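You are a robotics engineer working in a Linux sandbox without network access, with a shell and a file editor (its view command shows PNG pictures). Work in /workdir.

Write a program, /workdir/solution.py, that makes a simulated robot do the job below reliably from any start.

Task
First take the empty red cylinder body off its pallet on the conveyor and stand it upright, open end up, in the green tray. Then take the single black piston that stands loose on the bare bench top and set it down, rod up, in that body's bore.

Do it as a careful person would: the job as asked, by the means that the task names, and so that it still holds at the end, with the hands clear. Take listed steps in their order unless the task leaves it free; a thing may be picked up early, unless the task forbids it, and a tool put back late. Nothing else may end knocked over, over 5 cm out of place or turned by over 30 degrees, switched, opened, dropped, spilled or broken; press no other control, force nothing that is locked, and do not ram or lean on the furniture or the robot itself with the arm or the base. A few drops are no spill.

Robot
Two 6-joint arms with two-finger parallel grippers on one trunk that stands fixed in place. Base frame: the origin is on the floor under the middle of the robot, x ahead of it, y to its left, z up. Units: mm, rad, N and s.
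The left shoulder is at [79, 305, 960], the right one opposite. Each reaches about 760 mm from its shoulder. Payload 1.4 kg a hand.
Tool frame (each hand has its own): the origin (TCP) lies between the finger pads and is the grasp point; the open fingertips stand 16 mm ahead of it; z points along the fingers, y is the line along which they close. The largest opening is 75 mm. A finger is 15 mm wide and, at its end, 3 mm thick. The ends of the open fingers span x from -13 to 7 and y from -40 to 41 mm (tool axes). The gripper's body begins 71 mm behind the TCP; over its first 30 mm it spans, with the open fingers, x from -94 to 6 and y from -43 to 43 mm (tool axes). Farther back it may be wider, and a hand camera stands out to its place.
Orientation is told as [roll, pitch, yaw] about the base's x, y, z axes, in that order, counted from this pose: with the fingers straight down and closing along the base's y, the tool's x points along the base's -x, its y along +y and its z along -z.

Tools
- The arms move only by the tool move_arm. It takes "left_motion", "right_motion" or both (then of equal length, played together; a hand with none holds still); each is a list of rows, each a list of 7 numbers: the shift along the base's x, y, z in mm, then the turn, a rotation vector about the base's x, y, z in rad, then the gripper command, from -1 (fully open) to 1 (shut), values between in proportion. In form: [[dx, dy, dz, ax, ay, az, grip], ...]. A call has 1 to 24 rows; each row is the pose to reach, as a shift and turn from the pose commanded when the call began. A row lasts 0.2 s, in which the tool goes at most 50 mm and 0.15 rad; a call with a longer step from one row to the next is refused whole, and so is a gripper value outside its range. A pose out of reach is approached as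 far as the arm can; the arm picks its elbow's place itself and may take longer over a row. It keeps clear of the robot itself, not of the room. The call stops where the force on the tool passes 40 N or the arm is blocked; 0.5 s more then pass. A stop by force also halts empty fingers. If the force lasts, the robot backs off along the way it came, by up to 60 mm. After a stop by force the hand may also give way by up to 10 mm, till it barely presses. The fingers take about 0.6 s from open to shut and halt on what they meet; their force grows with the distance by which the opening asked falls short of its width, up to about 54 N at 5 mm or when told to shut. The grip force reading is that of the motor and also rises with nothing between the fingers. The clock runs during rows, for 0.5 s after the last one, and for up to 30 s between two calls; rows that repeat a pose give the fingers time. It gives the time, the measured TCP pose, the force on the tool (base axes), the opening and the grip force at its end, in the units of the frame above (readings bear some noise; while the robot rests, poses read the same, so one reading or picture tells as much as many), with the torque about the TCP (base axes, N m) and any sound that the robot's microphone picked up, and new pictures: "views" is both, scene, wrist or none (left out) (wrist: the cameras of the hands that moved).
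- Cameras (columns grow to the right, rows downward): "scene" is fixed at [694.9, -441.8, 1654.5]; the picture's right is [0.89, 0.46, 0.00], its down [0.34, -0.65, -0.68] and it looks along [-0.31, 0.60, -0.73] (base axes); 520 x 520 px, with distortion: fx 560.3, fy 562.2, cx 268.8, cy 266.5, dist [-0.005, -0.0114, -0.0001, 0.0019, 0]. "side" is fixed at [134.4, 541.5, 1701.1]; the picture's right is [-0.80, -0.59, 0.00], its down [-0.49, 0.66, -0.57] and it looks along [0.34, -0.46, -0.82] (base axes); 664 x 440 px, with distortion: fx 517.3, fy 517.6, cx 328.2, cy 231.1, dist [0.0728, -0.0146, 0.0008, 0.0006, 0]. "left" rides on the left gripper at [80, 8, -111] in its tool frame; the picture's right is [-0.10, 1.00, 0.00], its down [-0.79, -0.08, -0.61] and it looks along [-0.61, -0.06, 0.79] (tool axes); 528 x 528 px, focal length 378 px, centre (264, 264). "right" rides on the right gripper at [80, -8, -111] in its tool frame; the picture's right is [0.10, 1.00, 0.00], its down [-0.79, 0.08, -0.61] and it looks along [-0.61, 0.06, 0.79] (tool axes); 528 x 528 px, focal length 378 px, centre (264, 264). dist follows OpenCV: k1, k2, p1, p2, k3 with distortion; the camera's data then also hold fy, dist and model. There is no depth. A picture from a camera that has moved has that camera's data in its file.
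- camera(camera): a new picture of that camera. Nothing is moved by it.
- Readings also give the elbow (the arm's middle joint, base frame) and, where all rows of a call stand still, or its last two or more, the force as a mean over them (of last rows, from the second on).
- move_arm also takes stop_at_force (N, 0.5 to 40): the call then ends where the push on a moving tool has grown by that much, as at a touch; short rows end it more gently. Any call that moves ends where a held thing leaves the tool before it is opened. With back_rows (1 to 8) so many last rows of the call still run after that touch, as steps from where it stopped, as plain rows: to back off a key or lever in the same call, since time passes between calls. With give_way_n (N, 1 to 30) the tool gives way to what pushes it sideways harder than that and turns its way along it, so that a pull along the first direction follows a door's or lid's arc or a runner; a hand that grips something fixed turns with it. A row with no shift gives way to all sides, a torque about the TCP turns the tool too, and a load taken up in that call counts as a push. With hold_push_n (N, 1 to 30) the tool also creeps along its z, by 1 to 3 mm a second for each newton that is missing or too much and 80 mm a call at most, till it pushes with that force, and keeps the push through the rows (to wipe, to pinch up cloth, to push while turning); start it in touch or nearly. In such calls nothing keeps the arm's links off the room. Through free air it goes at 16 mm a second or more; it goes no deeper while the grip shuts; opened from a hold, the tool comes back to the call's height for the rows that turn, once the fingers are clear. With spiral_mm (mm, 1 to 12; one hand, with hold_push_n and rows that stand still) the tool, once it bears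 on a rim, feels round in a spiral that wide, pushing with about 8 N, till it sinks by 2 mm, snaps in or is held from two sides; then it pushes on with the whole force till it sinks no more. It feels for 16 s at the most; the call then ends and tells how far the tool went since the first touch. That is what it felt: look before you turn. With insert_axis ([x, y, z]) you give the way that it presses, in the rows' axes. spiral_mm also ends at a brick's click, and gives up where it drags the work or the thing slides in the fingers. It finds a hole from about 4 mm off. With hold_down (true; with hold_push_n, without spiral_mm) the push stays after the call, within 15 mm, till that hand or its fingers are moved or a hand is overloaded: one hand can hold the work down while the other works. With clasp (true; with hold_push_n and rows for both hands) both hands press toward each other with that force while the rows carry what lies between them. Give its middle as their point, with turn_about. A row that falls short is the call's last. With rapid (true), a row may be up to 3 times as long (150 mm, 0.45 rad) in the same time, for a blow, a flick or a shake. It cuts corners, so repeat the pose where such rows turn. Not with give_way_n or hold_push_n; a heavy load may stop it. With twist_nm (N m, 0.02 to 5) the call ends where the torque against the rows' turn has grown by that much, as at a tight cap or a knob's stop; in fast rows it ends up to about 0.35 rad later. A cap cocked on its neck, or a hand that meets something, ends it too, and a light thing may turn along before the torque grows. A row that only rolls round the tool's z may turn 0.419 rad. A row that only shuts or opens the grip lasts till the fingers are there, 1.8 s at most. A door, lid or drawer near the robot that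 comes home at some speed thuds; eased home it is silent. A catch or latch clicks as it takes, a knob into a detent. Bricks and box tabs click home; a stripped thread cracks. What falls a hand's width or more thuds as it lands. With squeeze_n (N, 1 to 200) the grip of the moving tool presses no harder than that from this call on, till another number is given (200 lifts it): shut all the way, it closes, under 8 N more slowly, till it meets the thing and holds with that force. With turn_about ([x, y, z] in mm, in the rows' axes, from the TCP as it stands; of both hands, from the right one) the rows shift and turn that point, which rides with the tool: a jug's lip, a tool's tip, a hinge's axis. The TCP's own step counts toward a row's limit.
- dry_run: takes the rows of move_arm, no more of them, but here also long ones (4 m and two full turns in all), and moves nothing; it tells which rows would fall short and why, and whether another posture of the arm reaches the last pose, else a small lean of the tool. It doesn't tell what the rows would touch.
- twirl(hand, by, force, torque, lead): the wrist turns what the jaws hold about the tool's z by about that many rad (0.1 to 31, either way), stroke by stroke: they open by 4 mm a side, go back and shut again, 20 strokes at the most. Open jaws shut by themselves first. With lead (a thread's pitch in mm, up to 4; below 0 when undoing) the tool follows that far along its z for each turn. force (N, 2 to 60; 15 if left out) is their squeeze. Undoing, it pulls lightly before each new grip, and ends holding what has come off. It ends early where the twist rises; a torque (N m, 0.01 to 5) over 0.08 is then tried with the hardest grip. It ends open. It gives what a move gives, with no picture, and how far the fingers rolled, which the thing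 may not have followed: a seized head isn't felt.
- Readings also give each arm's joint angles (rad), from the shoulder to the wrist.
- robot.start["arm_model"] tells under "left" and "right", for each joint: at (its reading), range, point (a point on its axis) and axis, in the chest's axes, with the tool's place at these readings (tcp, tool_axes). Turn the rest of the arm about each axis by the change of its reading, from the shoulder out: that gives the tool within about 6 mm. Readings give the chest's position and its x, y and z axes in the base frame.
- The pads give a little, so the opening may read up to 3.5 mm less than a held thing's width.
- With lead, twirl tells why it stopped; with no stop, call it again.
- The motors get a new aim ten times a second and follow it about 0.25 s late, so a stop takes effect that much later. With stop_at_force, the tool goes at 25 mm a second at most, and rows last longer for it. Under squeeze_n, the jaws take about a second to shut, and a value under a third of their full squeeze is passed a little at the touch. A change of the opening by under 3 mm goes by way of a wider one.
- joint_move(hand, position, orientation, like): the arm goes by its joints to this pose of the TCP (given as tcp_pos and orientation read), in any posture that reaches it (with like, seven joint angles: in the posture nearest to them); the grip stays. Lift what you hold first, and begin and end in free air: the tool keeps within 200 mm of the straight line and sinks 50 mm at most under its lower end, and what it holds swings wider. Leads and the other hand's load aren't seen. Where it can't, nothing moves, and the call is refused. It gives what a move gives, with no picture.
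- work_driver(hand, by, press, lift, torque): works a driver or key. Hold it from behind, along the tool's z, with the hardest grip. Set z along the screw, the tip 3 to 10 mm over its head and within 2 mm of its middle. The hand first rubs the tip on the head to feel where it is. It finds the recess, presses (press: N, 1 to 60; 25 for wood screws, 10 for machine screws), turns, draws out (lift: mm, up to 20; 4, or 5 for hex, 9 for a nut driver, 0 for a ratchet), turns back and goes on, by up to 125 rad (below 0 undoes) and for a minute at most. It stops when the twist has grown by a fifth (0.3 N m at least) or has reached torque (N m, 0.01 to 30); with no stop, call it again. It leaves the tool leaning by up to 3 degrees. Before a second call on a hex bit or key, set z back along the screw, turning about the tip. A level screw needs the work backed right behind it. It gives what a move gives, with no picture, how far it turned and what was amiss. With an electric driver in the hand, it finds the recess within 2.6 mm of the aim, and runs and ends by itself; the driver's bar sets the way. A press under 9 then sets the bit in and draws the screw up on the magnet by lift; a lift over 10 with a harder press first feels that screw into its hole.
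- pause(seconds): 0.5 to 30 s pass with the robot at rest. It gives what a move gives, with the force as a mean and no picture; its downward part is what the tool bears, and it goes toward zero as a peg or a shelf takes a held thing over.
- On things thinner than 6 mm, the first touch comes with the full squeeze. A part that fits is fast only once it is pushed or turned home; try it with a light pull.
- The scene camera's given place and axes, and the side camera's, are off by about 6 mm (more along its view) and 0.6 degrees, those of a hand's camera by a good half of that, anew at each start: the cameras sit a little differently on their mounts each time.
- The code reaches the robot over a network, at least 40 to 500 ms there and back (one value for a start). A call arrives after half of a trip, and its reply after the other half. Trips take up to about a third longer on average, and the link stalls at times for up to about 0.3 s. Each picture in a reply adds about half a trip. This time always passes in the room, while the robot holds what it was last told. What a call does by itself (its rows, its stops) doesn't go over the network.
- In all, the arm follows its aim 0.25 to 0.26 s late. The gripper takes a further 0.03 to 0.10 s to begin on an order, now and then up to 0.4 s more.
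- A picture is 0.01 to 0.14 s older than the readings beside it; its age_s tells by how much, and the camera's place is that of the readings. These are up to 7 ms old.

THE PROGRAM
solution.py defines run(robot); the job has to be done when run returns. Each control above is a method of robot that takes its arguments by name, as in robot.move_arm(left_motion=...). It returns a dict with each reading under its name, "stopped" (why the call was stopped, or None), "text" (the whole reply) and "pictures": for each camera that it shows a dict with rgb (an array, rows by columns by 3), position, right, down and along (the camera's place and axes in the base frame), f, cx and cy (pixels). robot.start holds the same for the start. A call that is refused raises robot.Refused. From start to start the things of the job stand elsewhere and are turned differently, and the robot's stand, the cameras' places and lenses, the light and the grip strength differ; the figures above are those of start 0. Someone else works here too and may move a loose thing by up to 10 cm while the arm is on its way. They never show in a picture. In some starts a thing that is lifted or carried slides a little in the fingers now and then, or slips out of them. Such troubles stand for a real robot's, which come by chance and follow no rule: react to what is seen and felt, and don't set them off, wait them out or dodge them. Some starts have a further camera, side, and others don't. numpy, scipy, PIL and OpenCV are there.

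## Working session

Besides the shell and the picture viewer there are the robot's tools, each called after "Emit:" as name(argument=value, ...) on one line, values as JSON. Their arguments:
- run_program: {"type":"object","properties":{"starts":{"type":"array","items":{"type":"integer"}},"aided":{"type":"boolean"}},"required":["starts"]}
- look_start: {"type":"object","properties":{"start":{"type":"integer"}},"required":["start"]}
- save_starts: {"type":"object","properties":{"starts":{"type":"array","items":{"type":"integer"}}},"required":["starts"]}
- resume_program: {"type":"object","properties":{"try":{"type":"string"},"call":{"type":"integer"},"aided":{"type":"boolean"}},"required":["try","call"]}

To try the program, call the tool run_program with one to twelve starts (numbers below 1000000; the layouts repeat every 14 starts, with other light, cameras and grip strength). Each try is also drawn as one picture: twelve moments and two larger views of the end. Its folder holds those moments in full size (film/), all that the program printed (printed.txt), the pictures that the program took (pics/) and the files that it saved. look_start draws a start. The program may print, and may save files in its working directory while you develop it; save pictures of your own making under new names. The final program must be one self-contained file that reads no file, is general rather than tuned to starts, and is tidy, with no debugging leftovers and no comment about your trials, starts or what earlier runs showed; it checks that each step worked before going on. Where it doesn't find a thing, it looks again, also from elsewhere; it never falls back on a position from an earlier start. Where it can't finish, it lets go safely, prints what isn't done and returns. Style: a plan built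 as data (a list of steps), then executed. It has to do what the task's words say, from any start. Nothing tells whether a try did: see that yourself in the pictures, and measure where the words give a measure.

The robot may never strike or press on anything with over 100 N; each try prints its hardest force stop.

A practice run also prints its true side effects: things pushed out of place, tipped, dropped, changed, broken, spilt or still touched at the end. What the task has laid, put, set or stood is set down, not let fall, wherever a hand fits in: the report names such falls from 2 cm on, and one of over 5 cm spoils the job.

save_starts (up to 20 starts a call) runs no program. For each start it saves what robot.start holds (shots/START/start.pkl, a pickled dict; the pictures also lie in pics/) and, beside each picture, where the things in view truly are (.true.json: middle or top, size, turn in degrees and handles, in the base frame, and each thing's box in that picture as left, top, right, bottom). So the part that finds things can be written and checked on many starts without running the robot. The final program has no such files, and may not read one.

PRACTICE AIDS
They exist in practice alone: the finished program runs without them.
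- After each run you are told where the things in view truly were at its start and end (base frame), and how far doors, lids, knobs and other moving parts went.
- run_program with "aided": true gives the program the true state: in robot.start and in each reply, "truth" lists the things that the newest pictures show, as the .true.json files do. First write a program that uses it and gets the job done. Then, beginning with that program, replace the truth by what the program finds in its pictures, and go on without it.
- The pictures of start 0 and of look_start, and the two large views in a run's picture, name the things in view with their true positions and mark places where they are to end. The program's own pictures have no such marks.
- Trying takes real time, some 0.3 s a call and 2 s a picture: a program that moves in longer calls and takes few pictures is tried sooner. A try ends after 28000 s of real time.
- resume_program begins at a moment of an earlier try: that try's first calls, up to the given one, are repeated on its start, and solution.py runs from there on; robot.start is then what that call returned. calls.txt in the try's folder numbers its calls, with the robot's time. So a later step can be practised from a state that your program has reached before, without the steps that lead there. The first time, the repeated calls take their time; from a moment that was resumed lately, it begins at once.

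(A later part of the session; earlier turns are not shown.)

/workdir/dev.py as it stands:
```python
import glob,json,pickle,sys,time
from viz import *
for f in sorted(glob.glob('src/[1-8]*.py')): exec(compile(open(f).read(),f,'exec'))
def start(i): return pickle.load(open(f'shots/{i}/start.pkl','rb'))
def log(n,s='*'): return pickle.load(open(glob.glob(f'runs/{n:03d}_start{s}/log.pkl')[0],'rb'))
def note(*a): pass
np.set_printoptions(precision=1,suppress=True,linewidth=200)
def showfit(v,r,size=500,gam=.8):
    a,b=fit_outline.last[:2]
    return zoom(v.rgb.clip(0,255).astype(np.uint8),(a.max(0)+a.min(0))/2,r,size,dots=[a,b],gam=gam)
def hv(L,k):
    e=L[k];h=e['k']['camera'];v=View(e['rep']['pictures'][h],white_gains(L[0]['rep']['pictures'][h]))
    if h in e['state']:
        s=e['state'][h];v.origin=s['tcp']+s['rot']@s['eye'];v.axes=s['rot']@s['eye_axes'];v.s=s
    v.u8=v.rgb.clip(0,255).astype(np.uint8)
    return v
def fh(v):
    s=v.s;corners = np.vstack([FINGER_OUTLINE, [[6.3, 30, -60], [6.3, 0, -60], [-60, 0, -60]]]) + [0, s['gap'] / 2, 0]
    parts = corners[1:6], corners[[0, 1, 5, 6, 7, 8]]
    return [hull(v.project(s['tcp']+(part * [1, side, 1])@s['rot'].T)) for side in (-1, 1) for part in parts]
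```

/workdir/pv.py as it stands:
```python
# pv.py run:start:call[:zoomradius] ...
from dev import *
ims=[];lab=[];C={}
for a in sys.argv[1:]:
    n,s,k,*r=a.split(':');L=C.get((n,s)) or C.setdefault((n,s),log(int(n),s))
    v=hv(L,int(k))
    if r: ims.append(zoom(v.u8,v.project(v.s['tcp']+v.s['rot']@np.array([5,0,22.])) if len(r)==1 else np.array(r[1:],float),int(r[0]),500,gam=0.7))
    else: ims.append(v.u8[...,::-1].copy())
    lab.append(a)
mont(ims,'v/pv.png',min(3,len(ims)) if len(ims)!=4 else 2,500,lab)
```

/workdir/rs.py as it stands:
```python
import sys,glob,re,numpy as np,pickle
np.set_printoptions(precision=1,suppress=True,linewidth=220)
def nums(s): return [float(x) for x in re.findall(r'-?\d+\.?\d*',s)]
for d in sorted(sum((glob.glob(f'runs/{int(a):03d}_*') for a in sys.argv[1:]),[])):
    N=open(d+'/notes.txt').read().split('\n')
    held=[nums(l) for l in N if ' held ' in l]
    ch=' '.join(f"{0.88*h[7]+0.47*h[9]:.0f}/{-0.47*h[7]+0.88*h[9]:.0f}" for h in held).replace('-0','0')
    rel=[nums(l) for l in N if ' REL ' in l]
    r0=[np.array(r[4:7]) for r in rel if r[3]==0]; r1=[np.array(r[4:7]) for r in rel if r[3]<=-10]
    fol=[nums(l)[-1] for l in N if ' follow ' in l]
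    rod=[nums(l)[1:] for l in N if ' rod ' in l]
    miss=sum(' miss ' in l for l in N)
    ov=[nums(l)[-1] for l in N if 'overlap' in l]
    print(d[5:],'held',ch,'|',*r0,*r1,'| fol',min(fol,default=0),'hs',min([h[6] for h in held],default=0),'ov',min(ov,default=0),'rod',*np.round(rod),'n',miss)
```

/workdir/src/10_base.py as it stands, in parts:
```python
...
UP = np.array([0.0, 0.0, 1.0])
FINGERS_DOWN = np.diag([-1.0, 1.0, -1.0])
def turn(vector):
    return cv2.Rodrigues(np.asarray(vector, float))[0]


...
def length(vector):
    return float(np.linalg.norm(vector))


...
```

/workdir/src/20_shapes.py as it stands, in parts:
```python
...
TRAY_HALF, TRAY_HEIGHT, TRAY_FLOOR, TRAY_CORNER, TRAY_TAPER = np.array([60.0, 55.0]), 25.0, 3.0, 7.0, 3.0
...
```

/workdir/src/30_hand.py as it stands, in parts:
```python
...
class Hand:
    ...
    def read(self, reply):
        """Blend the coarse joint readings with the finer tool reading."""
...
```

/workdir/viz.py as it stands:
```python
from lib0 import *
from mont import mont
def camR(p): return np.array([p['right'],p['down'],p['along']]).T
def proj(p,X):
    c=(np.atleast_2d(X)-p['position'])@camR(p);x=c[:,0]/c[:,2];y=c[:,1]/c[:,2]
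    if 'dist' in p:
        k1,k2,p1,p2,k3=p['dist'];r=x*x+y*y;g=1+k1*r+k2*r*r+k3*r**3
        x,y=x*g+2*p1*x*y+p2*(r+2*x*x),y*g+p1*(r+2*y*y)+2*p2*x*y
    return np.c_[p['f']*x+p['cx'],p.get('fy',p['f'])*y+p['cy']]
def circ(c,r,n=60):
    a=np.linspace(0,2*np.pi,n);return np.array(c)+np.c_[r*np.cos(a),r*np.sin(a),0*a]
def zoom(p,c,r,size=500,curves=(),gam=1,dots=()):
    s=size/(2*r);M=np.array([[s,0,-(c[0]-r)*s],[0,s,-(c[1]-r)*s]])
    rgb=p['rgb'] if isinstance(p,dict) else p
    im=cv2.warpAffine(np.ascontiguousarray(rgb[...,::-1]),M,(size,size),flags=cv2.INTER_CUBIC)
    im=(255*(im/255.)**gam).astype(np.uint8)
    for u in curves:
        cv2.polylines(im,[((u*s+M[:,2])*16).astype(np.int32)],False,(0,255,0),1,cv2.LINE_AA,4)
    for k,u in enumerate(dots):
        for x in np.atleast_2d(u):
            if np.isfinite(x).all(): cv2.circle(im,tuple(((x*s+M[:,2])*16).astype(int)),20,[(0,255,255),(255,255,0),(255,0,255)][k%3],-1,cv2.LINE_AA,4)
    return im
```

Emit:
run_program(starts=[13,100,101,102,103,104,105,106,107,108,109,110])

```text
start 13: the program ran to its end; ended at 113 s after 76 calls; force stops 0; side effects: none; picture: runs/012_start13/film.png
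truly, at the start (base frame, mm): wide-bore cylinder body middle [681.0, 118.0, 972.0], turned 10.0 degrees; good tray top [358.0, -130.0, 793.0], turned 57.0 degrees; wide piston middle [382.0, -238.0, 801.0], turned -6.0 degrees; pallet body bore top [681.0, 118.0, 962.0], turned -90.0 degrees; parts tray middle [358.0, -130.0, 802.0], turned 57.0 degrees; fallen cylinder cap middle [716.0, -312.0, 795.0], turned -70.0 degrees
truly, at the end (base frame, mm): wide-bore cylinder body middle [358.0, -134.0, 806.0], turned -30.0 degrees; good tray top [359.0, -131.0, 793.0], turned 57.0 degrees; wide piston middle [358.0, -133.0, 808.0], turned 10.0 degrees; pallet body bore top [358.0, -134.0, 797.0], turned -130.0 degrees; parts tray middle [359.0, -131.0, 802.0], turned 57.0 degrees
truly, parts that move: right clamp knob turns from 0 (shut) to 90 (open) degrees: 0 at the start, 0 to 0 on the way, 0 at the end
Could not take the piston: the piston is no longer where it was.
Done.

start 100: the program ran to its end; ended at 111 s after 83 calls; force stops 0; side effects: red body is still touched; picture: runs/012_start100/film.png
truly, at the start (base frame, mm): wide-bore cylinder body middle [681.0, 118.0, 972.0], turned 10.0 degrees; good tray top [417.0, -106.0, 793.0], turned 19.0 degrees; wide piston middle [469.0, -215.0, 801.0], turned 33.0 degrees; pallet body bore top [681.0, 118.0, 962.0], turned -90.0 degrees; parts tray middle [417.0, -106.0, 802.0], turned 19.0 degrees; fallen cylinder cap middle [716.0, -312.0, 795.0], turned -70.0 degrees
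truly, at the end (base frame, mm): wide-bore cylinder body middle [322.0, -335.0, 1017.0], turned -71.0 degrees; good tray top [417.0, -106.0, 793.0], turned 19.0 degrees; wide piston middle [323.0, -336.0, 1019.0], turned 4.0 degrees; pallet body bore top [319.0, -334.0, 1008.0], turned -167.0 degrees; parts tray middle [417.0, -106.0, 802.0], turned 19.0 degrees
truly, parts that move: right clamp knob turns from 0 (shut) to 90 (open) degrees: 0 at the start, 0 to 0 on the way, 0 at the end
Could not see the piston stand in the bore: the body was not found.
Done.

start 101: the program ran to its end; ended at 97 s after 65 calls; force stops 0; side effects: none; picture: runs/012_start101/film.png
truly, at the start (base frame, mm): wide-bore cylinder body middle [681.0, 118.0, 972.0], turned 10.0 degrees; good tray top [388.0, -154.0, 793.0], turned 78.0 degrees; wide piston middle [530.0, -181.0, 801.0], turned 95.0 degrees; pallet body bore top [681.0, 118.0, 962.0], turned -90.0 degrees; parts tray middle [388.0, -154.0, 802.0], turned 78.0 degrees; fallen cylinder cap middle [716.0, -312.0, 795.0], turned -70.0 degrees
truly, at the end (base frame, mm): wide-bore cylinder body middle [402.0, -148.0, 806.0], turned -23.0 degrees; good tray top [388.0, -154.0, 793.0], turned 78.0 degrees; wide piston middle [403.0, -148.0, 808.0], turned 107.0 degrees; pallet body bore top [402.0, -148.0, 797.0], turned -123.0 degrees; parts tray middle [388.0, -154.0, 802.0], turned 78.0 degrees
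truly, parts that move: left clamp knob turns from 0 (shut) to 90 (open) degrees: 0 at the start, 0 to 0 on the way, 0 at the end; right clamp knob turns from 0 (shut) to 90 (open) degrees: 0 at the start, 0 to 0 on the way, 0 at the end; spring shuttle slides from 0 (shut) to 69 (open) mm: 0 at the start, 0 to 0 on the way, 0 at the end; station cabinet left door turns from 0 (shut) to 88 (open) degrees: 0 at the start, 0 to 0 on the way, 0 at the end
Done.

start 102: the program ran to its end; ended at 89 s after 67 calls; force stops 0; side effects: none; picture: runs/012_start102/film.png
truly, at the start (base frame, mm): wide-bore cylinder body middle [681.0, 218.0, 972.0], turned 10.0 degrees; good tray top [488.0, 45.0, 793.0], turned -170.0 degrees; wide piston middle [474.0, -201.0, 801.0], turned 155.0 degrees; pallet body bore top [681.0, 218.0, 962.0], turned -90.0 degrees; fallen cylinder cap middle [716.0, -212.0, 795.0], turned -70.0 degrees; parts tray middle [488.0, 45.0, 802.0], turned -170.0 degrees; workpiece pallet middle [734.0, 250.0, 947.0], turned -90.0 degrees; cap feed button middle [590.0, -645.0, 840.0], slid to -0.0 (shut 0.0, open 4.0); belt switch middle [653.0, -645.0, 849.0], turned to 0.0 degrees (shut -50.0, open 50.0); spring feed button middle [590.0, -697.0, 840.0], slid to -0.0 (shut 0.0, open 4.0)
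truly, at the end (base frame, mm): wide-bore cylinder body middle [492.0, 43.0, 806.0], turned -7.0 degrees; good tray top [488.0, 45.0, 793.0], turned -170.0 degrees; wide piston middle [491.0, 43.0, 808.0], turned 175.0 degrees; pallet body bore top [492.0, 43.0, 797.0], turned -107.0 degrees; cap feed button middle [590.0, -645.0, 840.0], slid to -0.0 (shut 0.0, open 4.0); workpiece pallet middle [734.0, 250.0, 947.0], turned -90.0 degrees; parts tray middle [488.0, 45.0, 802.0], turned -170.0 degrees
truly, parts that move: cap feed button slides from 0 (shut) to 4 (open) mm: -0 at the start, -0 to -0 on the way, -0 at the end; belt switch turns from -50 (shut) to 50 (open) degrees: 0 at the start, 0 to 0 on the way, 0 at the end; spring feed button slides from 0 (shut) to 4 (open) mm: -0 at the start, -0 to -0 on the way, -0 at the end; right clamp knob turns from 0 (shut) to 90 (open) degrees: 0 at the start, 0 to 0 on the way, 0 at the end; left clamp knob turns from 0 (shut) to 90 (open) degrees: 0 at the start, 0 to 0 on the way, 0 at the end; spring shuttle slides from 0 (shut) to 69 (open) mm: 0 at the start, 0 to 0 on the way, 0 at the end
Done.

start 103: the program ran to its end; ended at 91 s after 65 calls; force stops 0; side effects: none; picture: runs/012_start103/film.png
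truly, at the start (base frame, mm): wide-bore cylinder body middle [731.0, 68.0, 972.0], turned 10.0 degrees; good tray top [398.0, -161.0, 793.0], turned -18.0 degrees; wide piston middle [550.0, -206.0, 801.0], turned 85.0 degrees; pallet body bore top [731.0, 68.0, 962.0], turned -90.0 degrees; parts tray middle [398.0, -161.0, 802.0], turned -18.0 degrees; fallen cylinder cap middle [766.0, -362.0, 795.0], turned -70.0 degrees; workpiece pallet middle [784.0, 100.0, 947.0], turned -90.0 degrees
truly, at the end (base frame, mm): wide-bore cylinder body middle [411.0, -162.0, 806.0], turned -22.0 degrees; good tray top [399.0, -162.0, 793.0], turned -19.0 degrees; wide piston middle [410.0, -163.0, 808.0], turned 89.0 degrees; pallet body bore top [411.0, -162.0, 797.0], turned -122.0 degrees; parts tray middle [399.0, -162.0, 802.0], turned -19.0 degrees
truly, parts that move: left clamp knob turns from 0 (shut) to 90 (open) degrees: 0 at the start, 0 to 0 on the way, 0 at the end; station cabinet left door turns from 0 (shut) to 88 (open) degrees: 0 at the start, 0 to 0 on the way, 0 at the end
Done.

start 104: the program ran to its end; ended at 134 s after 75 calls; force stops 0; side effects: none; picture: runs/012_start104/film.png
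truly, at the start (base frame, mm): wide-bore cylinder body middle [681.0, 218.0, 972.0], turned 10.0 degrees; good tray top [442.0, -86.0, 793.0], turned 13.0 degrees; wide piston middle [405.0, -185.0, 801.0], turned 47.0 degrees; pallet body bore top [681.0, 218.0, 962.0], turned -90.0 degrees; parts tray middle [442.0, -86.0, 802.0], turned 13.0 degrees; fallen cylinder cap middle [716.0, -212.0, 795.0], turned -70.0 degrees; cap feed button middle [590.0, -645.0, 840.0], slid to -0.0 (shut 0.0, open 4.0); workpiece pallet middle [734.0, 250.0, 947.0], turned -90.0 degrees; belt switch middle [653.0, -645.0, 849.0], turned to 0.0 degrees (shut -50.0, open 50.0); spring feed button middle [590.0, -697.0, 840.0], slid to -0.0 (shut 0.0, open 4.0)
truly, at the end (base frame, mm): wide-bore cylinder body middle [454.0, -83.0, 806.0], turned -27.0 degrees; good tray top [442.0, -86.0, 793.0], turned 13.0 degrees; wide piston middle [454.0, -82.0, 808.0], turned 57.0 degrees; pallet body bore top [454.0, -83.0, 797.0], turned -127.0 degrees; parts tray middle [442.0, -86.0, 802.0], turned 13.0 degrees; cap feed button middle [590.0, -645.0, 840.0], slid to -0.0 (shut 0.0, open 4.0); workpiece pallet middle [734.0, 250.0, 947.0], turned -90.0 degrees
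truly, parts that move: cap feed button slides from 0 (shut) to 4 (open) mm: -0 at the start, -0 to -0 on the way, -0 at the end; belt switch turns from -50 (shut) to 50 (open) degrees: 0 at the start, 0 to 0 on the way, 0 at the end; spring feed button slides from 0 (shut) to 4 (open) mm: -0 at the start, -0 to -0 on the way, -0 at the end; right clamp knob turns from 0 (shut) to 90 (open) degrees: 0 at the start, 0 to 0 on the way, 0 at the end; spring shuttle slides from 0 (shut) to 69 (open) mm: 0 at the start, 0 to 0 on the way, 0 at the end
Could not take the piston: the piston is no longer where it was.
Done.

start 105: the program ran to its end; ended at 140 s after 99 calls; force stops 0; side effects: none; picture: runs/012_start105/film.png
truly, at the start (base frame, mm): wide-bore cylinder body middle [539.0, 282.0, 972.0], turned 55.0 degrees; good tray top [503.0, -105.0, 793.0], turned -65.0 degrees; wide piston middle [674.0, -202.0, 801.0], turned 103.0 degrees; pallet body bore top [539.0, 282.0, 962.0], turned -45.0 degrees; parts tray middle [503.0, -105.0, 802.0], turned -65.0 degrees; workpiece pallet middle [555.0, 343.0, 947.0], turned -45.0 degrees; workpiece pallet middle [677.0, 465.0, 947.0], turned -45.0 degrees
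truly, at the end (base frame, mm): wide-bore cylinder body middle [506.0, -104.0, 806.0], turned 15.0 degrees; good tray top [503.0, -106.0, 793.0], turned -65.0 degrees; wide piston middle [506.0, -104.0, 808.0], turned 122.0 degrees; pallet body bore top [506.0, -104.0, 797.0], turned -85.0 degrees; workpiece pallet middle [555.0, 343.0, 947.0], turned -45.0 degrees; workpiece pallet middle [677.0, 465.0, 947.0], turned -45.0 degrees; parts tray middle [503.0, -106.0, 802.0], turned -65.0 degrees
truly, parts that move: left clamp knob turns from 0 (shut) to 90 (open) degrees: 0 at the start, 0 to 0 on the way, 0 at the end; cap feed button slides from 0 (shut) to 4 (open) mm: -0 at the start, -0 to -0 on the way, -0 at the end; spring shuttle slides from 0 (shut) to 69 (open) mm: 0 at the start, 0 to 0 on the way, 0 at the end; belt switch turns from -50 (shut) to 50 (open) degrees: 0 at the start, 0 to 0 on the way, 0 at the end; spring feed button slides from 0 (shut) to 4 (open) mm: -0 at the start, -0 to -0 on the way, -0 at the end
Could not take the piston: the piston is no longer where it was.
Could not take the piston: the piston is no longer where it was.
Done.

start 106: the program ran to its end; ended at 108 s after 64 calls; force stops 0; side effects: none; picture: runs/012_start106/film.png
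truly, at the start (base frame, mm): wide-bore cylinder body middle [731.0, 68.0, 972.0], turned 10.0 degrees; good tray top [394.0, -185.0, 793.0], turned 37.0 degrees; wide piston middle [540.0, -216.0, 801.0], turned -49.0 degrees; pallet body bore top [731.0, 68.0, 962.0], turned -90.0 degrees; parts tray middle [394.0, -185.0, 802.0], turned 37.0 degrees; fallen cylinder cap middle [766.0, -362.0, 795.0], turned -70.0 degrees; workpiece pallet middle [784.0, 100.0, 947.0], turned -90.0 degrees
truly, at the end (base frame, mm): wide-bore cylinder body middle [396.0, -192.0, 806.0], turned -24.0 degrees; good tray top [394.0, -185.0, 793.0], turned 37.0 degrees; wide piston middle [397.0, -192.0, 808.0], turned -43.0 degrees; pallet body bore top [396.0, -192.0, 797.0], turned -124.0 degrees; parts tray middle [394.0, -185.0, 802.0], turned 37.0 degrees
truly, parts that move: station cabinet left door turns from 0 (shut) to 88 (open) degrees: 0 at the start, 0 to 0 on the way, 0 at the end
Done.

start 107: the program ran to its end; ended at 116 s after 70 calls; force stops 0; side effects: none; picture: runs/012_start107/film.png
truly, at the start (base frame, mm): wide-bore cylinder body middle [539.0, 282.0, 972.0], turned 55.0 degrees; good tray top [493.0, -111.0, 793.0], turned 152.0 degrees; wide piston middle [634.0, -57.0, 801.0], turned -18.0 degrees; pallet body bore top [539.0, 282.0, 962.0], turned -45.0 degrees; parts tray middle [493.0, -111.0, 802.0], turned 152.0 degrees; workpiece pallet middle [555.0, 343.0, 947.0], turned -45.0 degrees; workpiece pallet middle [677.0, 465.0, 947.0], turned -45.0 degrees
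truly, at the end (base frame, mm): wide-bore cylinder body middle [497.0, -105.0, 806.0], turned 11.0 degrees; good tray top [493.0, -111.0, 793.0], turned 152.0 degrees; wide piston middle [497.0, -105.0, 808.0], turned -21.0 degrees; pallet body bore top [497.0, -105.0, 797.0], turned -89.0 degrees; workpiece pallet middle [555.0, 343.0, 947.0], turned -45.0 degrees; workpiece pallet middle [677.0, 465.0, 947.0], turned -45.0 degrees; parts tray middle [493.0, -111.0, 802.0], turned 152.0 degrees
truly, parts that move: left clamp knob turns from 0 (shut) to 90 (open) degrees: 0 at the start, 0 to 0 on the way, 0 at the end; right clamp knob turns from 0 (shut) to 90 (open) degrees: 0 at the start, 0 to 0 on the way, 0 at the end
Done.

start 108: the program ran to its end; ended at 118 s after 73 calls; force stops 0; side effects: none; picture: runs/012_start108/film.png
truly, at the start (base frame, mm): wide-bore cylinder body middle [681.0, 168.0, 972.0], turned 10.0 degrees; good tray top [444.0, -69.0, 793.0], turned 96.0 degrees; wide piston middle [479.0, -162.0, 801.0], turned 99.0 degrees; pallet body bore top [681.0, 168.0, 962.0], turned -90.0 degrees; parts tray middle [444.0, -69.0, 802.0], turned 96.0 degrees; fallen cylinder cap middle [716.0, -262.0, 795.0], turned -70.0 degrees; workpiece pallet middle [734.0, 200.0, 947.0], turned -90.0 degrees
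truly, at the end (base frame, mm): wide-bore cylinder body middle [452.0, -71.0, 806.0], turned -23.0 degrees; good tray top [444.0, -69.0, 793.0], turned 96.0 degrees; wide piston middle [452.0, -71.0, 808.0], turned 129.0 degrees; pallet body bore top [452.0, -71.0, 797.0], turned -123.0 degrees; parts tray middle [444.0, -69.0, 802.0], turned 96.0 degrees
truly, parts that move: right clamp knob turns from 0 (shut) to 90 (open) degrees: 0 at the start, 0 to 0 on the way, 0 at the end; spring shuttle slides from 0 (shut) to 69 (open) mm: 0 at the start, 0 to 0 on the way, 0 at the end
Could not take the piston: the piston is no longer where it was.
Done.

start 109: the program ran to its end; ended at 111 s after 77 calls; force stops 0; side effects: none; picture: runs/012_start109/film.png
truly, at the start (base frame, mm): wide-bore cylinder body middle [681.0, 168.0, 972.0], turned 10.0 degrees; good tray top [359.0, -8.0, 793.0], turned -60.0 degrees; wide piston middle [468.0, -294.0, 801.0], turned 169.0 degrees; pallet body bore top [681.0, 168.0, 962.0], turned -90.0 degrees; parts tray middle [359.0, -8.0, 802.0], turned -60.0 degrees; fallen cylinder cap middle [716.0, -262.0, 795.0], turned -70.0 degrees; workpiece pallet middle [734.0, 200.0, 947.0], turned -90.0 degrees; cap feed button middle [590.0, -695.0, 840.0], slid to -0.0 (shut 0.0, open 4.0)
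truly, at the end (base frame, mm): wide-bore cylinder body middle [373.0, -1.0, 806.0], turned -31.0 degrees; good tray top [361.0, -9.0, 793.0], turned -61.0 degrees; wide piston middle [373.0, -2.0, 808.0], turned -175.0 degrees; pallet body bore top [373.0, -1.0, 797.0], turned -131.0 degrees; parts tray middle [361.0, -9.0, 802.0], turned -61.0 degrees; workpiece pallet middle [734.0, 200.0, 947.0], turned -90.0 degrees
truly, parts that move: cap feed button slides from 0 (shut) to 4 (open) mm: -0 at the start, -0 to -0 on the way, -0 at the end; left clamp knob turns from 0 (shut) to 90 (open) degrees: 0 at the start, 0 to 0 on the way, 0 at the end; right clamp knob turns from 0 (shut) to 90 (open) degrees: 0 at the start, 0 to 0 on the way, 0 at the end; spring shuttle slides from 0 (shut) to 69 (open) mm: 0 at the start, 0 to 0 on the way, 0 at the end
Could not take the piston: the piston is no longer where it was.
Done.

start 110: the program ran to its end; ended at 87 s after 64 calls; force stops 0; side effects: none; picture: runs/012_start110/film.png
truly, at the start (base frame, mm): wide-bore cylinder body middle [681.0, 68.0, 972.0], turned 10.0 degrees; good tray top [456.0, -101.0, 793.0], turned 129.0 degrees; wide piston middle [380.0, -215.0, 801.0], turned -168.0 degrees; pallet body bore top [681.0, 68.0, 962.0], turned -90.0 degrees; parts tray middle [456.0, -101.0, 802.0], turned 129.0 degrees; fallen cylinder cap middle [716.0, -362.0, 795.0], turned -70.0 degrees; workpiece pallet middle [734.0, 100.0, 947.0], turned -90.0 degrees
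truly, at the end (base frame, mm): wide-bore cylinder body middle [460.0, -93.0, 806.0], turned -13.0 degrees; good tray top [456.0, -101.0, 793.0], turned 129.0 degrees; wide piston middle [460.0, -92.0, 808.0], turned -152.0 degrees; pallet body bore top [460.0, -93.0, 797.0], turned -113.0 degrees; parts tray middle [456.0, -101.0, 802.0], turned 129.0 degrees
truly, parts that move: left clamp knob turns from 0 (shut) to 90 (open) degrees: 0 at the start, 0 to 0 on the way, 0 at the end
Done.
```

```bash
cd /workdir && python3 rs.py 12 | cut -c5-; sed -n '/STEP set the piston/,$p' runs/012_start100/notes.txt | grep -E "held|REL|follow|gap 1" | tail -8 | cut -c1-130; grep -B3 SETBACK runs/012_start105/notes.txt | cut -c1-110; grep -B3 SETBACK runs/011_start9/notes.txt | cut -c1-110
```

```text
start100 held -2/0 0/-2 -1/-1 0/-1 0/1 0/-1 0/0 | [ 0.5  0.3 -1.8] [ 0.2 -0.4 -8.1] [  0.2  -0.  -11.5] | fol 0.83 hs 0.75 ov 0.89 rod [ 2. 18.] n 6
start101 held -1/-2 0/3 -1/-2 0/0 0/0 0/-2 0/0 | [ 1.7 -0.5  0.4] [ 0.5 -0.1 -6.5] [ 1.1 -0.5 -9.8] | fol 0.76 hs 0.76 ov 0.82 rod [ 4. 35.] n 7
start102 held 0/-1 0/0 0/0 0/-1 1/-3 1/-10 -1/13 | [-0.1 -0.3 -1.1] [ 2.6  0.  -8.4] [ 3.   0.1 -9.9] | fol 0.8 hs 0.67 ov 0.8 rod [ 4. 40.] n 7
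start103 held 2/-5 0/1 -1/1 0/-1 2/-2 0/-2 0/0 | [ 0.4 -0.1  0.6] [ 0.7 -0.1 -4.2] [ 0.2 -0.1 -9.2] | fol 0.85 hs 0.87 ov 0.93 rod [ 2. 34.] n 6
start104 held 1/-3 0/0 0/0 0/0 0/0 0/0 0/0 | [1.1 0.  0. ] [ 0.9  0.  -6.9] [  0.2   0.2 -12.2] | fol 0.03 hs 0.76 ov 0.85 rod [ 2. 33.] n 7
start105 held 0/0 0/-1 0/1 0/-1 3/-12 3/7 0/2 | [1.3 0.9 0.6] [ 1.2 -0.  -8.4] [  2.1  -0.3 -14.9] | fol 0.0 hs 0.25 ov 0.93 rod [ 4. 37.] n 12
start106 held 0/-2 0/-1 -1/1 0/0 0/-1 0/-1 0/0 | [ 1.   0.6 -0.5] [ 1.8 -0.1 -6.9] [ 1.2  0.1 -9. ] | fol 0.75 hs 0.83 ov 0.91 rod [ 4. 41.] n 6
start107 held 0/0 0/0 0/1 0/-2 -1/0 0/0 0/0 | [ 1.2 -0.2  0.3] [-0.2  0.2 -7.3] [  0.3   0.2 -10.7] | fol 0.81 hs 0.72 ov 0.93 rod [ 5. 41.] n 9
start108 held 0/-1 0/1 0/0 0/-1 0/0 0/0 0/0 | [ 0.4 -0.8 -0. ] [ 1.   0.4 -8.7] [  0.7   0.  -12.2] | fol 0.0 hs 0.85 ov 0.84 rod [ 4. 33.] n 7
start109 held 0/1 0/0 0/-1 0/-2 0/0 0/-6 0/3 | [-0.1  0.6 -0.9] [ 0.1  0.1 -6.8] [ -0.6   0.2 -10.4] | fol 0.0 hs 0.53 ov 0.78 rod [ 3. 36.] n 8
start110 held 1/-1 -1/-2 0/1 1/2 0/-1 2/-11 -1/9 | [-1.2 -0.7  0.5] [-0.5 -0.  -6.5] [ -0.4  -0.  -10.1] | fol 0.8 hs 0.39 ov 0.85 rod [ 6. 39.] n 6
start13 held -3/2 0/2 0/-2 0/0 0/1 0/-1 0/0 | [1.2 0.4 0.2] [ 0.3  0.2 -8.9] [  0.5   0.2 -12.3] | fol 0.0 hs 0.84 ov 0.85 rod [ 4. 28.] n 7
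70 right move [ 291.6 -203.4  973.1] tilt 11 err [-3.4 -0.9 -1. ] [-1. -3.  2.  5. -2.  2.] [-1. -1.  1.  1. -1. -1.] gap 11.5
72 right move [ 255.3 -217.9 1012.7] tilt 11 err [ 0.5 -0.1 -0.5] [  1. -12.  10.   6.  -2.   0.] [-1. -1.  1.  1.  0. -1.] gap 11
74 right move [328.8 -56.5 930.2] tilt 12 err [-0.   1.1  1.8] [  3.  11.  14. -12.  -3.  -1.] [ 1.  1.  1. -1. -1. -1.] gap 11.8
76 right move [302.2 -79.4 972.6] tilt 11 err [-1.3 -0.5 -1.4] [ 2. -6.  1. -5. -2. -1.] [ 0. -1.  1. -1. -1. -1.] gap 12.1
78 right move [ 462.  -184.4  930.2] tilt 12 err [0.2 2.6 2.4] [ -6.  -7.  16. -13.   1.   2.] [-1. -1.  1. -1.  1.  1.] gap 12.1
80 right move [ 462.3 -181.8  977.7] tilt 12 err [-0.3 -0.3  1.6] [-6. 10. -7.  1. -4. -4.] [ 0.  1. -1.  1. -1. -1.] gap 12.4
81 right move [ 394.5 -120.5  870.2] tilt 11 err [ 0.8  3.5 -1. ] [ -1.  -1.  22. -12.  -0.  -3.] [ 1.  1.  1. -1. -1.  1.] gap 12
83 right move [ 329.7 -375.  1040. ] tilt 23 err [-1.  -1.  -2.2] [ -2. -15.  16.  -3.  -3.  -0.] [-1. -1.  1.  1.  1. -1.] gap 12
33 right level [-3.3 -0.6] skew [ 0.1  3.  -0. ] foot [ 677.8 -195.4  791.9] 1.0
34 right move [ 652.3 -199.7  844.1] tilt 32 err [ 0.6 -0.7  2. ] [ 3. 16. -9. -4.  0.  6.] [ 1.  1. -1. -1.  
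35 follow piston [0. 0. 0.] 0.0
35 SETBACK the piston is no longer where it was
--
55 miss [-13.2   1.8  14.5]
56 right move [ 752.8 -233.4  816.3] tilt 49 err [-0.5  2.1  1.2] [ -6.  17. -13.   7.  -5.  -5.] [-1.  1. -1.
57 follow piston [-3.3 -1.6  5.4] 0.34
57 SETBACK the piston is no longer where it was
39 miss [ 0.8 -0.4  3.4]
40 right move [634.2 -61.  806.5] tilt 33 err [ -7.7  -2.7 -17.7] [  4.  -8. -26.  -1.   6.   6.] [ 1.  1. -1.
41 follow piston [-2.5 -4.6  2.4] 0.31
41 SETBACK the piston is no longer where it was
```

```bash
cd /workdir && grep -E "^(4[0-9]|5[3-9]|6[0-4]) " runs/012_start100/notes.txt | grep -E "held|REL|gap 1" | tail -9 | cut -c1-140;  grep -E "^(3[4-9]|40) .*move" runs/011_start9/notes.txt; python3 - <<'EOF'
from dev import *
L=log(12,100)
print([k for k in range(50,66) if L[k]['name']=='camera'])
for k in (61,62,63):
    if L[k]['name']!='camera':print(L[k]['rep']['right_grip_force'],L[k]['rep']['right_finger_gap'])
EOF
python3 pv.py 12:100:58:90 12:100:60:90 12:100:63:90 12:105:57:110 11:9:41:110 12:110:42:70
```

```text
45 REL [-5, 0, 30] [-3.9 -1.3 29.7] drag [-0.9  0.8  1.3]
47 REL [-8, 0, 10] [-6.7 -0.7 11.8] drag [ 0.3  0.1 -0. ]
49 REL [-3.5, 0, 4.5] [-3.2  0.7  5. ] drag [-0.1 -0.   0.7]
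53 REL [2.5, 0, -5] [ 0.8  0.  -5.6] drag [ 0.8  0.  -0.1]
55 REL [1, 0, -10] [ 0.2 -0.4 -8.1] drag [ 0.1 -0.4 -0.1]
57 REL [0, 0, -12] [  0.2  -0.  -11.5] drag [ 0.4 -0.4  0.6]
60 right move [ 416.8 -108.5  854. ] tilt 27 err [ 0.5 -0.8 -1.1] [ -4. -16.  -7.   3.  -4.   3.] [-1. -1. -1.  1. -1.  1.] gap 10.2
61 right move [ 394.5 -120.5  870.2] tilt 12 err [-1.2  0.  -1.8] [  1.  13. -19.  13.   1.   1.] [ 1.  1. -1.  1.  1. -1.] gap 10.8
63 right move [ 329.7 -375.  1040. ] tilt 20 err [-2.1 -2.3  0.6] [  1. -10.   9.  -7.  -7.   4.] [-1. -1.  1. -1. -1. -1.] gap 11.2
34 right move [610.  -74.  831.1] tilt 35 err [-0.1 -1.1 -0.8] [-2.  9.  6. -5.  1.  4.] [-1.  1.  1. -1. -1.  1.] gap 35.9
36 right move [624.9 -68.4 816.3] tilt 36 err [2.8 2.5 7.7] [  3.   4.  29. -14.  11.   4.] [ 1.  1. -1.  1.  1.  0.] gap 35.9
38 right move [635.4 -62.4 808.3] tilt 36 err [-0.5  0.9  1.4] [ 3. 13. -9.  3.  6.  6.] [ 1.  1. -1.  1.  1.  1.] gap 35.9
40 right move [634.2 -61.  806.5] tilt 33 err [ -7.7  -2.7 -17.7] [  4.  -8. -26.  -1.   6.   6.] [ 1.  1. -1.  1.  1.  1.] gap 35.9
[51, 53, 55, 57, 59, 62, 64, 65]
0.2 10.8
0.1 11.2Traceback (most recent call last):
  File "/workdir/pv.py", line 6, in <module>
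    v=hv(L,int(k))
  File "/workdir/dev.py", line 12, in hv
    e=L[k];h=e['k']['camera'];v=View(e['rep']['pictures'][h],white_gains(L[0]['rep']['pictures'][h]))
             ~~~~~~^^^^^^^^^^
KeyError: 'camera'
```

View /workdir/v/pv.png

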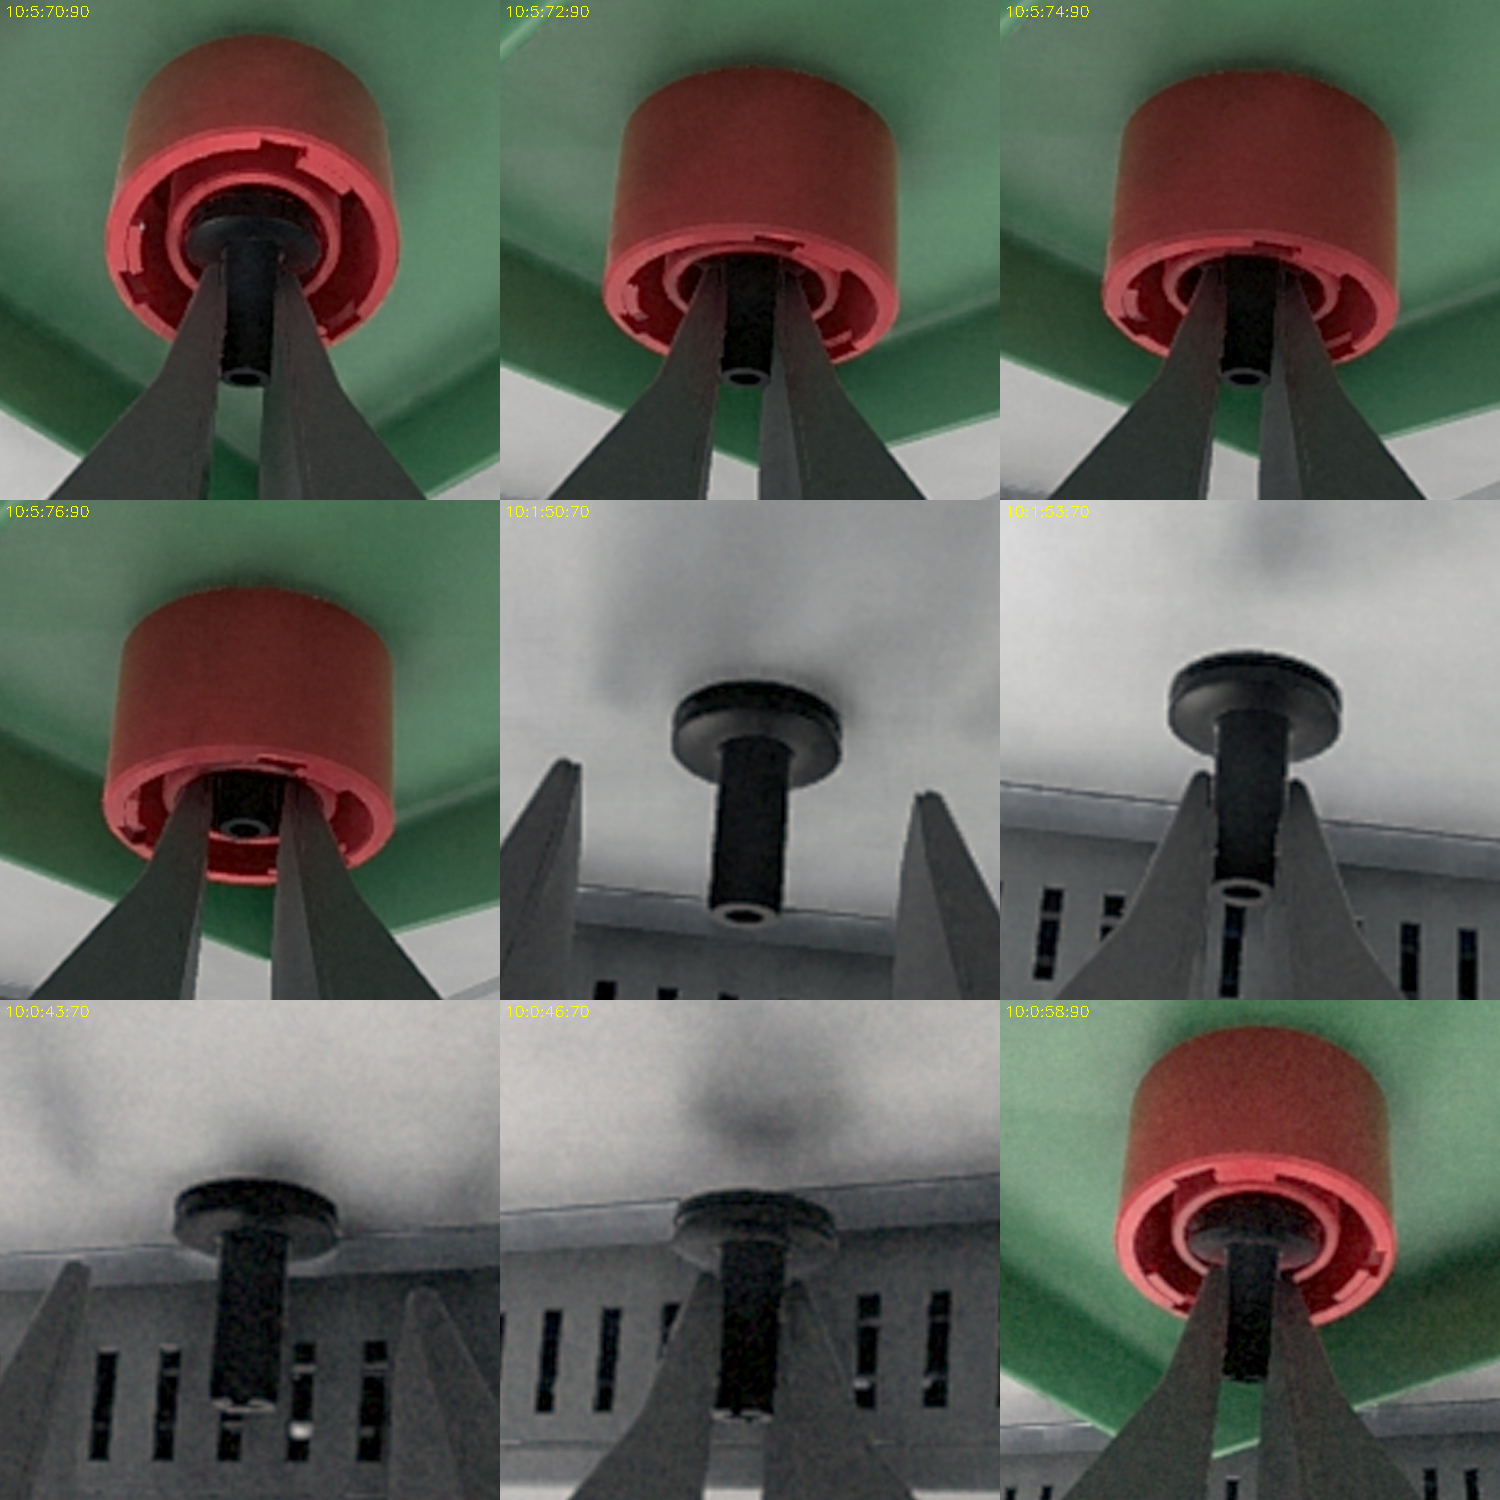

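```bash
cd /workdir && grep " held " runs/012_start110/notes.txt | tail -3 | cut -c1-100; sed -i 's/else 2,500,lab/else 2,400,lab/' pv.py; python3 pv.py 12:100:57:90 12:100:59:90 12:100:62:90 12:105:57:130 11:9:41:110 12:110:$(grep " held " runs/012_start110/notes.txt | tail -2 | head -1 | cut -d' ' -f1):70
```

```text
42 held [ 6.5  0.1 22.8] [-30.6  -0.1] 1.0 change [ 0.4  0.5 -0.5]
44 held [12.9  0.  14.1] [-28.5  -1. ] 0.39 change [ 6.4 -0.1 -8.7]
46 held [ 7.3  0.  21.5] [-30.2  -0.4] 0.94 change [-5.6  0.   7.3]
```

View /workdir/v/pv.png

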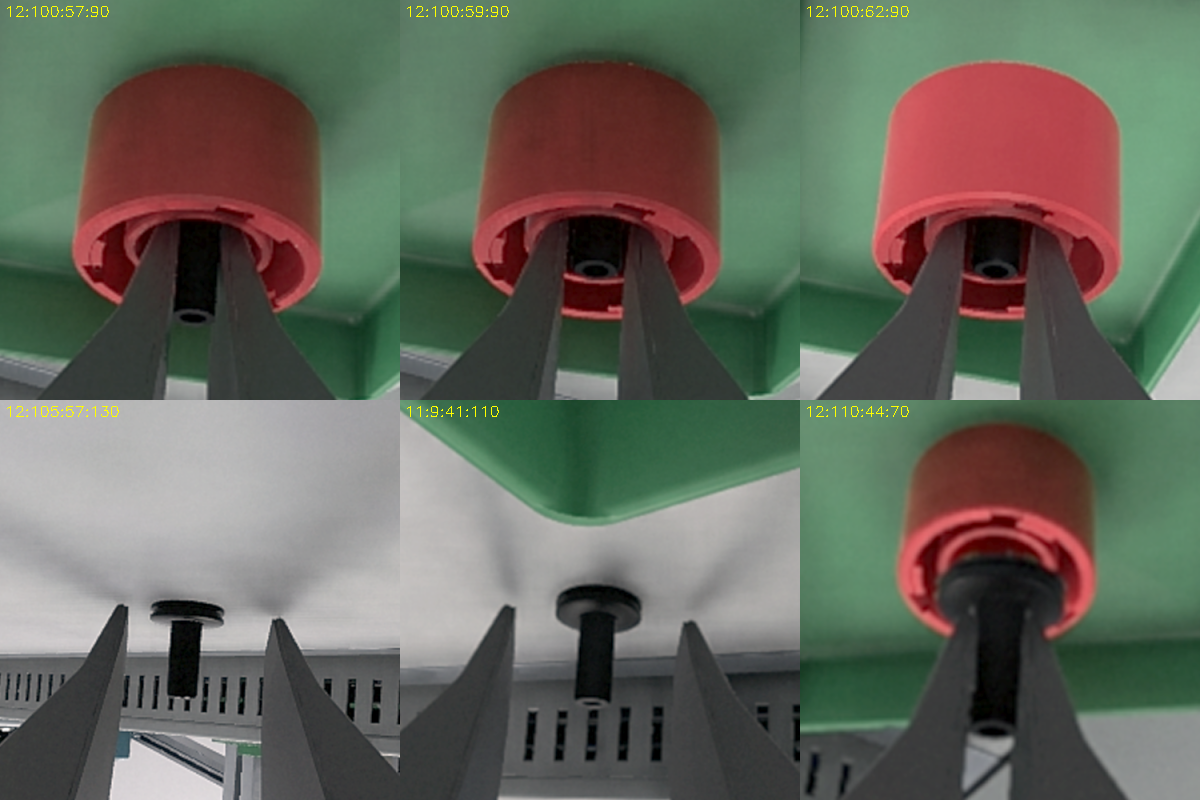

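```bash
cd /workdir && cat > a14.py <<'EOF'
from dev import *
import re
for d in sorted(glob.glob('runs/01[0-2]_*')):
    L=pickle.load(open(d+'/log.pkl','rb'));out=[]
    for k in range(2,len(L)):
        e=L[k]
        if e['name']=='camera' and e['k']['camera'] in('left','right') and L[k-1]['name']=='move_arm':
            h=e['k']['camera'];r=L[k-1]['rep'];p=e['rep']['pictures'][h];S=L[0]['rep']
            R=lambda r:Rotation.from_euler('xyz',r[h+'_orientation']).as_matrix()@FINGERS_DOWN
            eye=(np.array(S['pictures'][h]['position'])-S[h+'_tcp_pos'])@R(S)
            dd=np.array(p['position'])-(r[h+'_tcp_pos']+R(r)@eye)
            if length(dd)>1.5: out.append((k,dd,r[h+'_joint angles'][3]))
    N=open(d+'/notes.txt').read()
    P=[np.array([float(x) for x in re.findall(r'-?\d+\.?\d*',l)[1:3]]) for l in N.split('\n') if 'find piston [(' in l and not l.startswith('0 ')]
    T=[t for t in json.load(open(glob.glob(f"shots/{int(d.split('start')[1])%14}/pics/*scene.true.json")[0]))['things'] if t['name']=='good tray'][0]
    o=(P[-1]-T['top'][:2])@turn(UP*np.radians(T['yaw']))[:2,:2]
    if out or length(P[-1]-P[0])>20: print(d[5:],out[:3],'moved',P[-1]-P[0],P[-1],'to tray',round(length(np.maximum(np.abs(o)-TRAY_HALF,0))))
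L=log(11,9)
for k in (36,38,40): print(np.array(L[k]['k']['right_motion'])[:,:6]*[1,1,1,1e3,1e3,1e3],L[k]['rep']['right_joint angles'],L[k]['rep']['time']-L[k-2]['rep']['time'],L[k]['rep']['right_force'])
print({k:v for k,v in L[41]['rep']['pictures']['right'].items() if k!='rgb'})
EOF
python3 a14.py
```

```text
010_start1 [] moved [50.1 19.3] [ 490. -269.] to tray 97
010_start4 [] moved [ 4.6 99. ] [479.8 -97.3] to tray 84
011_start10 [(11, array([-0.9,  0.4, -1.8]), 0.449)] moved [0. 0.] [ 483.3 -153.2] to tray 28
011_start3 [(15, array([-0.7,  0.5, -6.3]), 0.768)] moved [0. 0.] [ 527.  -184.5] to tray 87
011_start6 [] moved [ 80.5 -30. ] [ 499.8 -194.8] to tray 64
011_start8 [] moved [13.2 50.6] [ 554.3 -164. ] to tray 84
011_start9 [(37, array([-1.5, -0.6, -1.5]), 0.635), (44, array([1.3, 0.6, 1.7]), 0.766)] moved [6.7 0.7] [636.4 -62. ] to tray 71
012_start101 [(13, array([-0.5,  0.4, -1.5]), 0.597)] moved [0. 0.] [ 527.6 -184.7] to tray 88
012_start104 [] moved [ 55.2 -23. ] [ 472.6 -191.4] to tray 55
012_start105 [(57, array([-1.3, -0.2, -2.1]), 0.553)] moved [ 75.6 -38. ] [ 758.4 -232.4] to tray 204
012_start107 [(39, array([-1.4, -0.5, -3.3]), 0.469)] moved [0. 0.] [630.3 -60.9] to tray 66
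012_start108 [] moved [ -4.9 -73.3] [ 478.9 -227.7] to tray 101
012_start109 [] moved [51.7 55.8] [ 528.4 -235.5] to tray 222
012_start13 [] moved [ 61. -21.] [ 458.5 -251. ] to tray 95
[[  7.5   6.4  -3.5  -4.6  -3.4   3.2]
 [ 14.9   9.6 -10.6  -7.4  -2.8   2.7]
 [ 14.9   9.6 -10.6  -7.4  -2.8   2.7]] [0.382, 1.203, 0.0, 0.635, 0.717, 1.539, 0.009] 1.6000000000000014 [4.7, 1.3, 1.8]
[[  8.5   5.2   0.6  13.4 -21.8   1. ]
 [ 10.3   6.1  -8.2   9.9 -17.4  -0.1]
 [ 10.3   6.1  -8.2   9.9 -17.4  -0.1]] [0.386, 1.278, 0.0, 0.548, 0.723, 1.543, 0.01] 1.6000000000000014 [2.9, 0.4, -0.4]
[[-1.4  1.3 -1.7 -7.8 20.4  2.3]
 [-1.4  1.3 -1.7 -7.8 20.4  2.3]] [0.387, 1.368, 0.0, 0.422, 0.822, 1.543, 0.01] 1.3999999999999986 [10.6, 3.4, -2.0]
{'position': array([ 515.4, -119.3,  843.4]), 'right': array([-0.5,  0.9, -0. ]), 'down': array([0.3, 0.2, 0.9]), 'along': array([ 0.8,  0.4, -0.4]), 'f': 377.6, 'cx': 264.0, 'cy': 264.0, 'age_s': 0.03}
```

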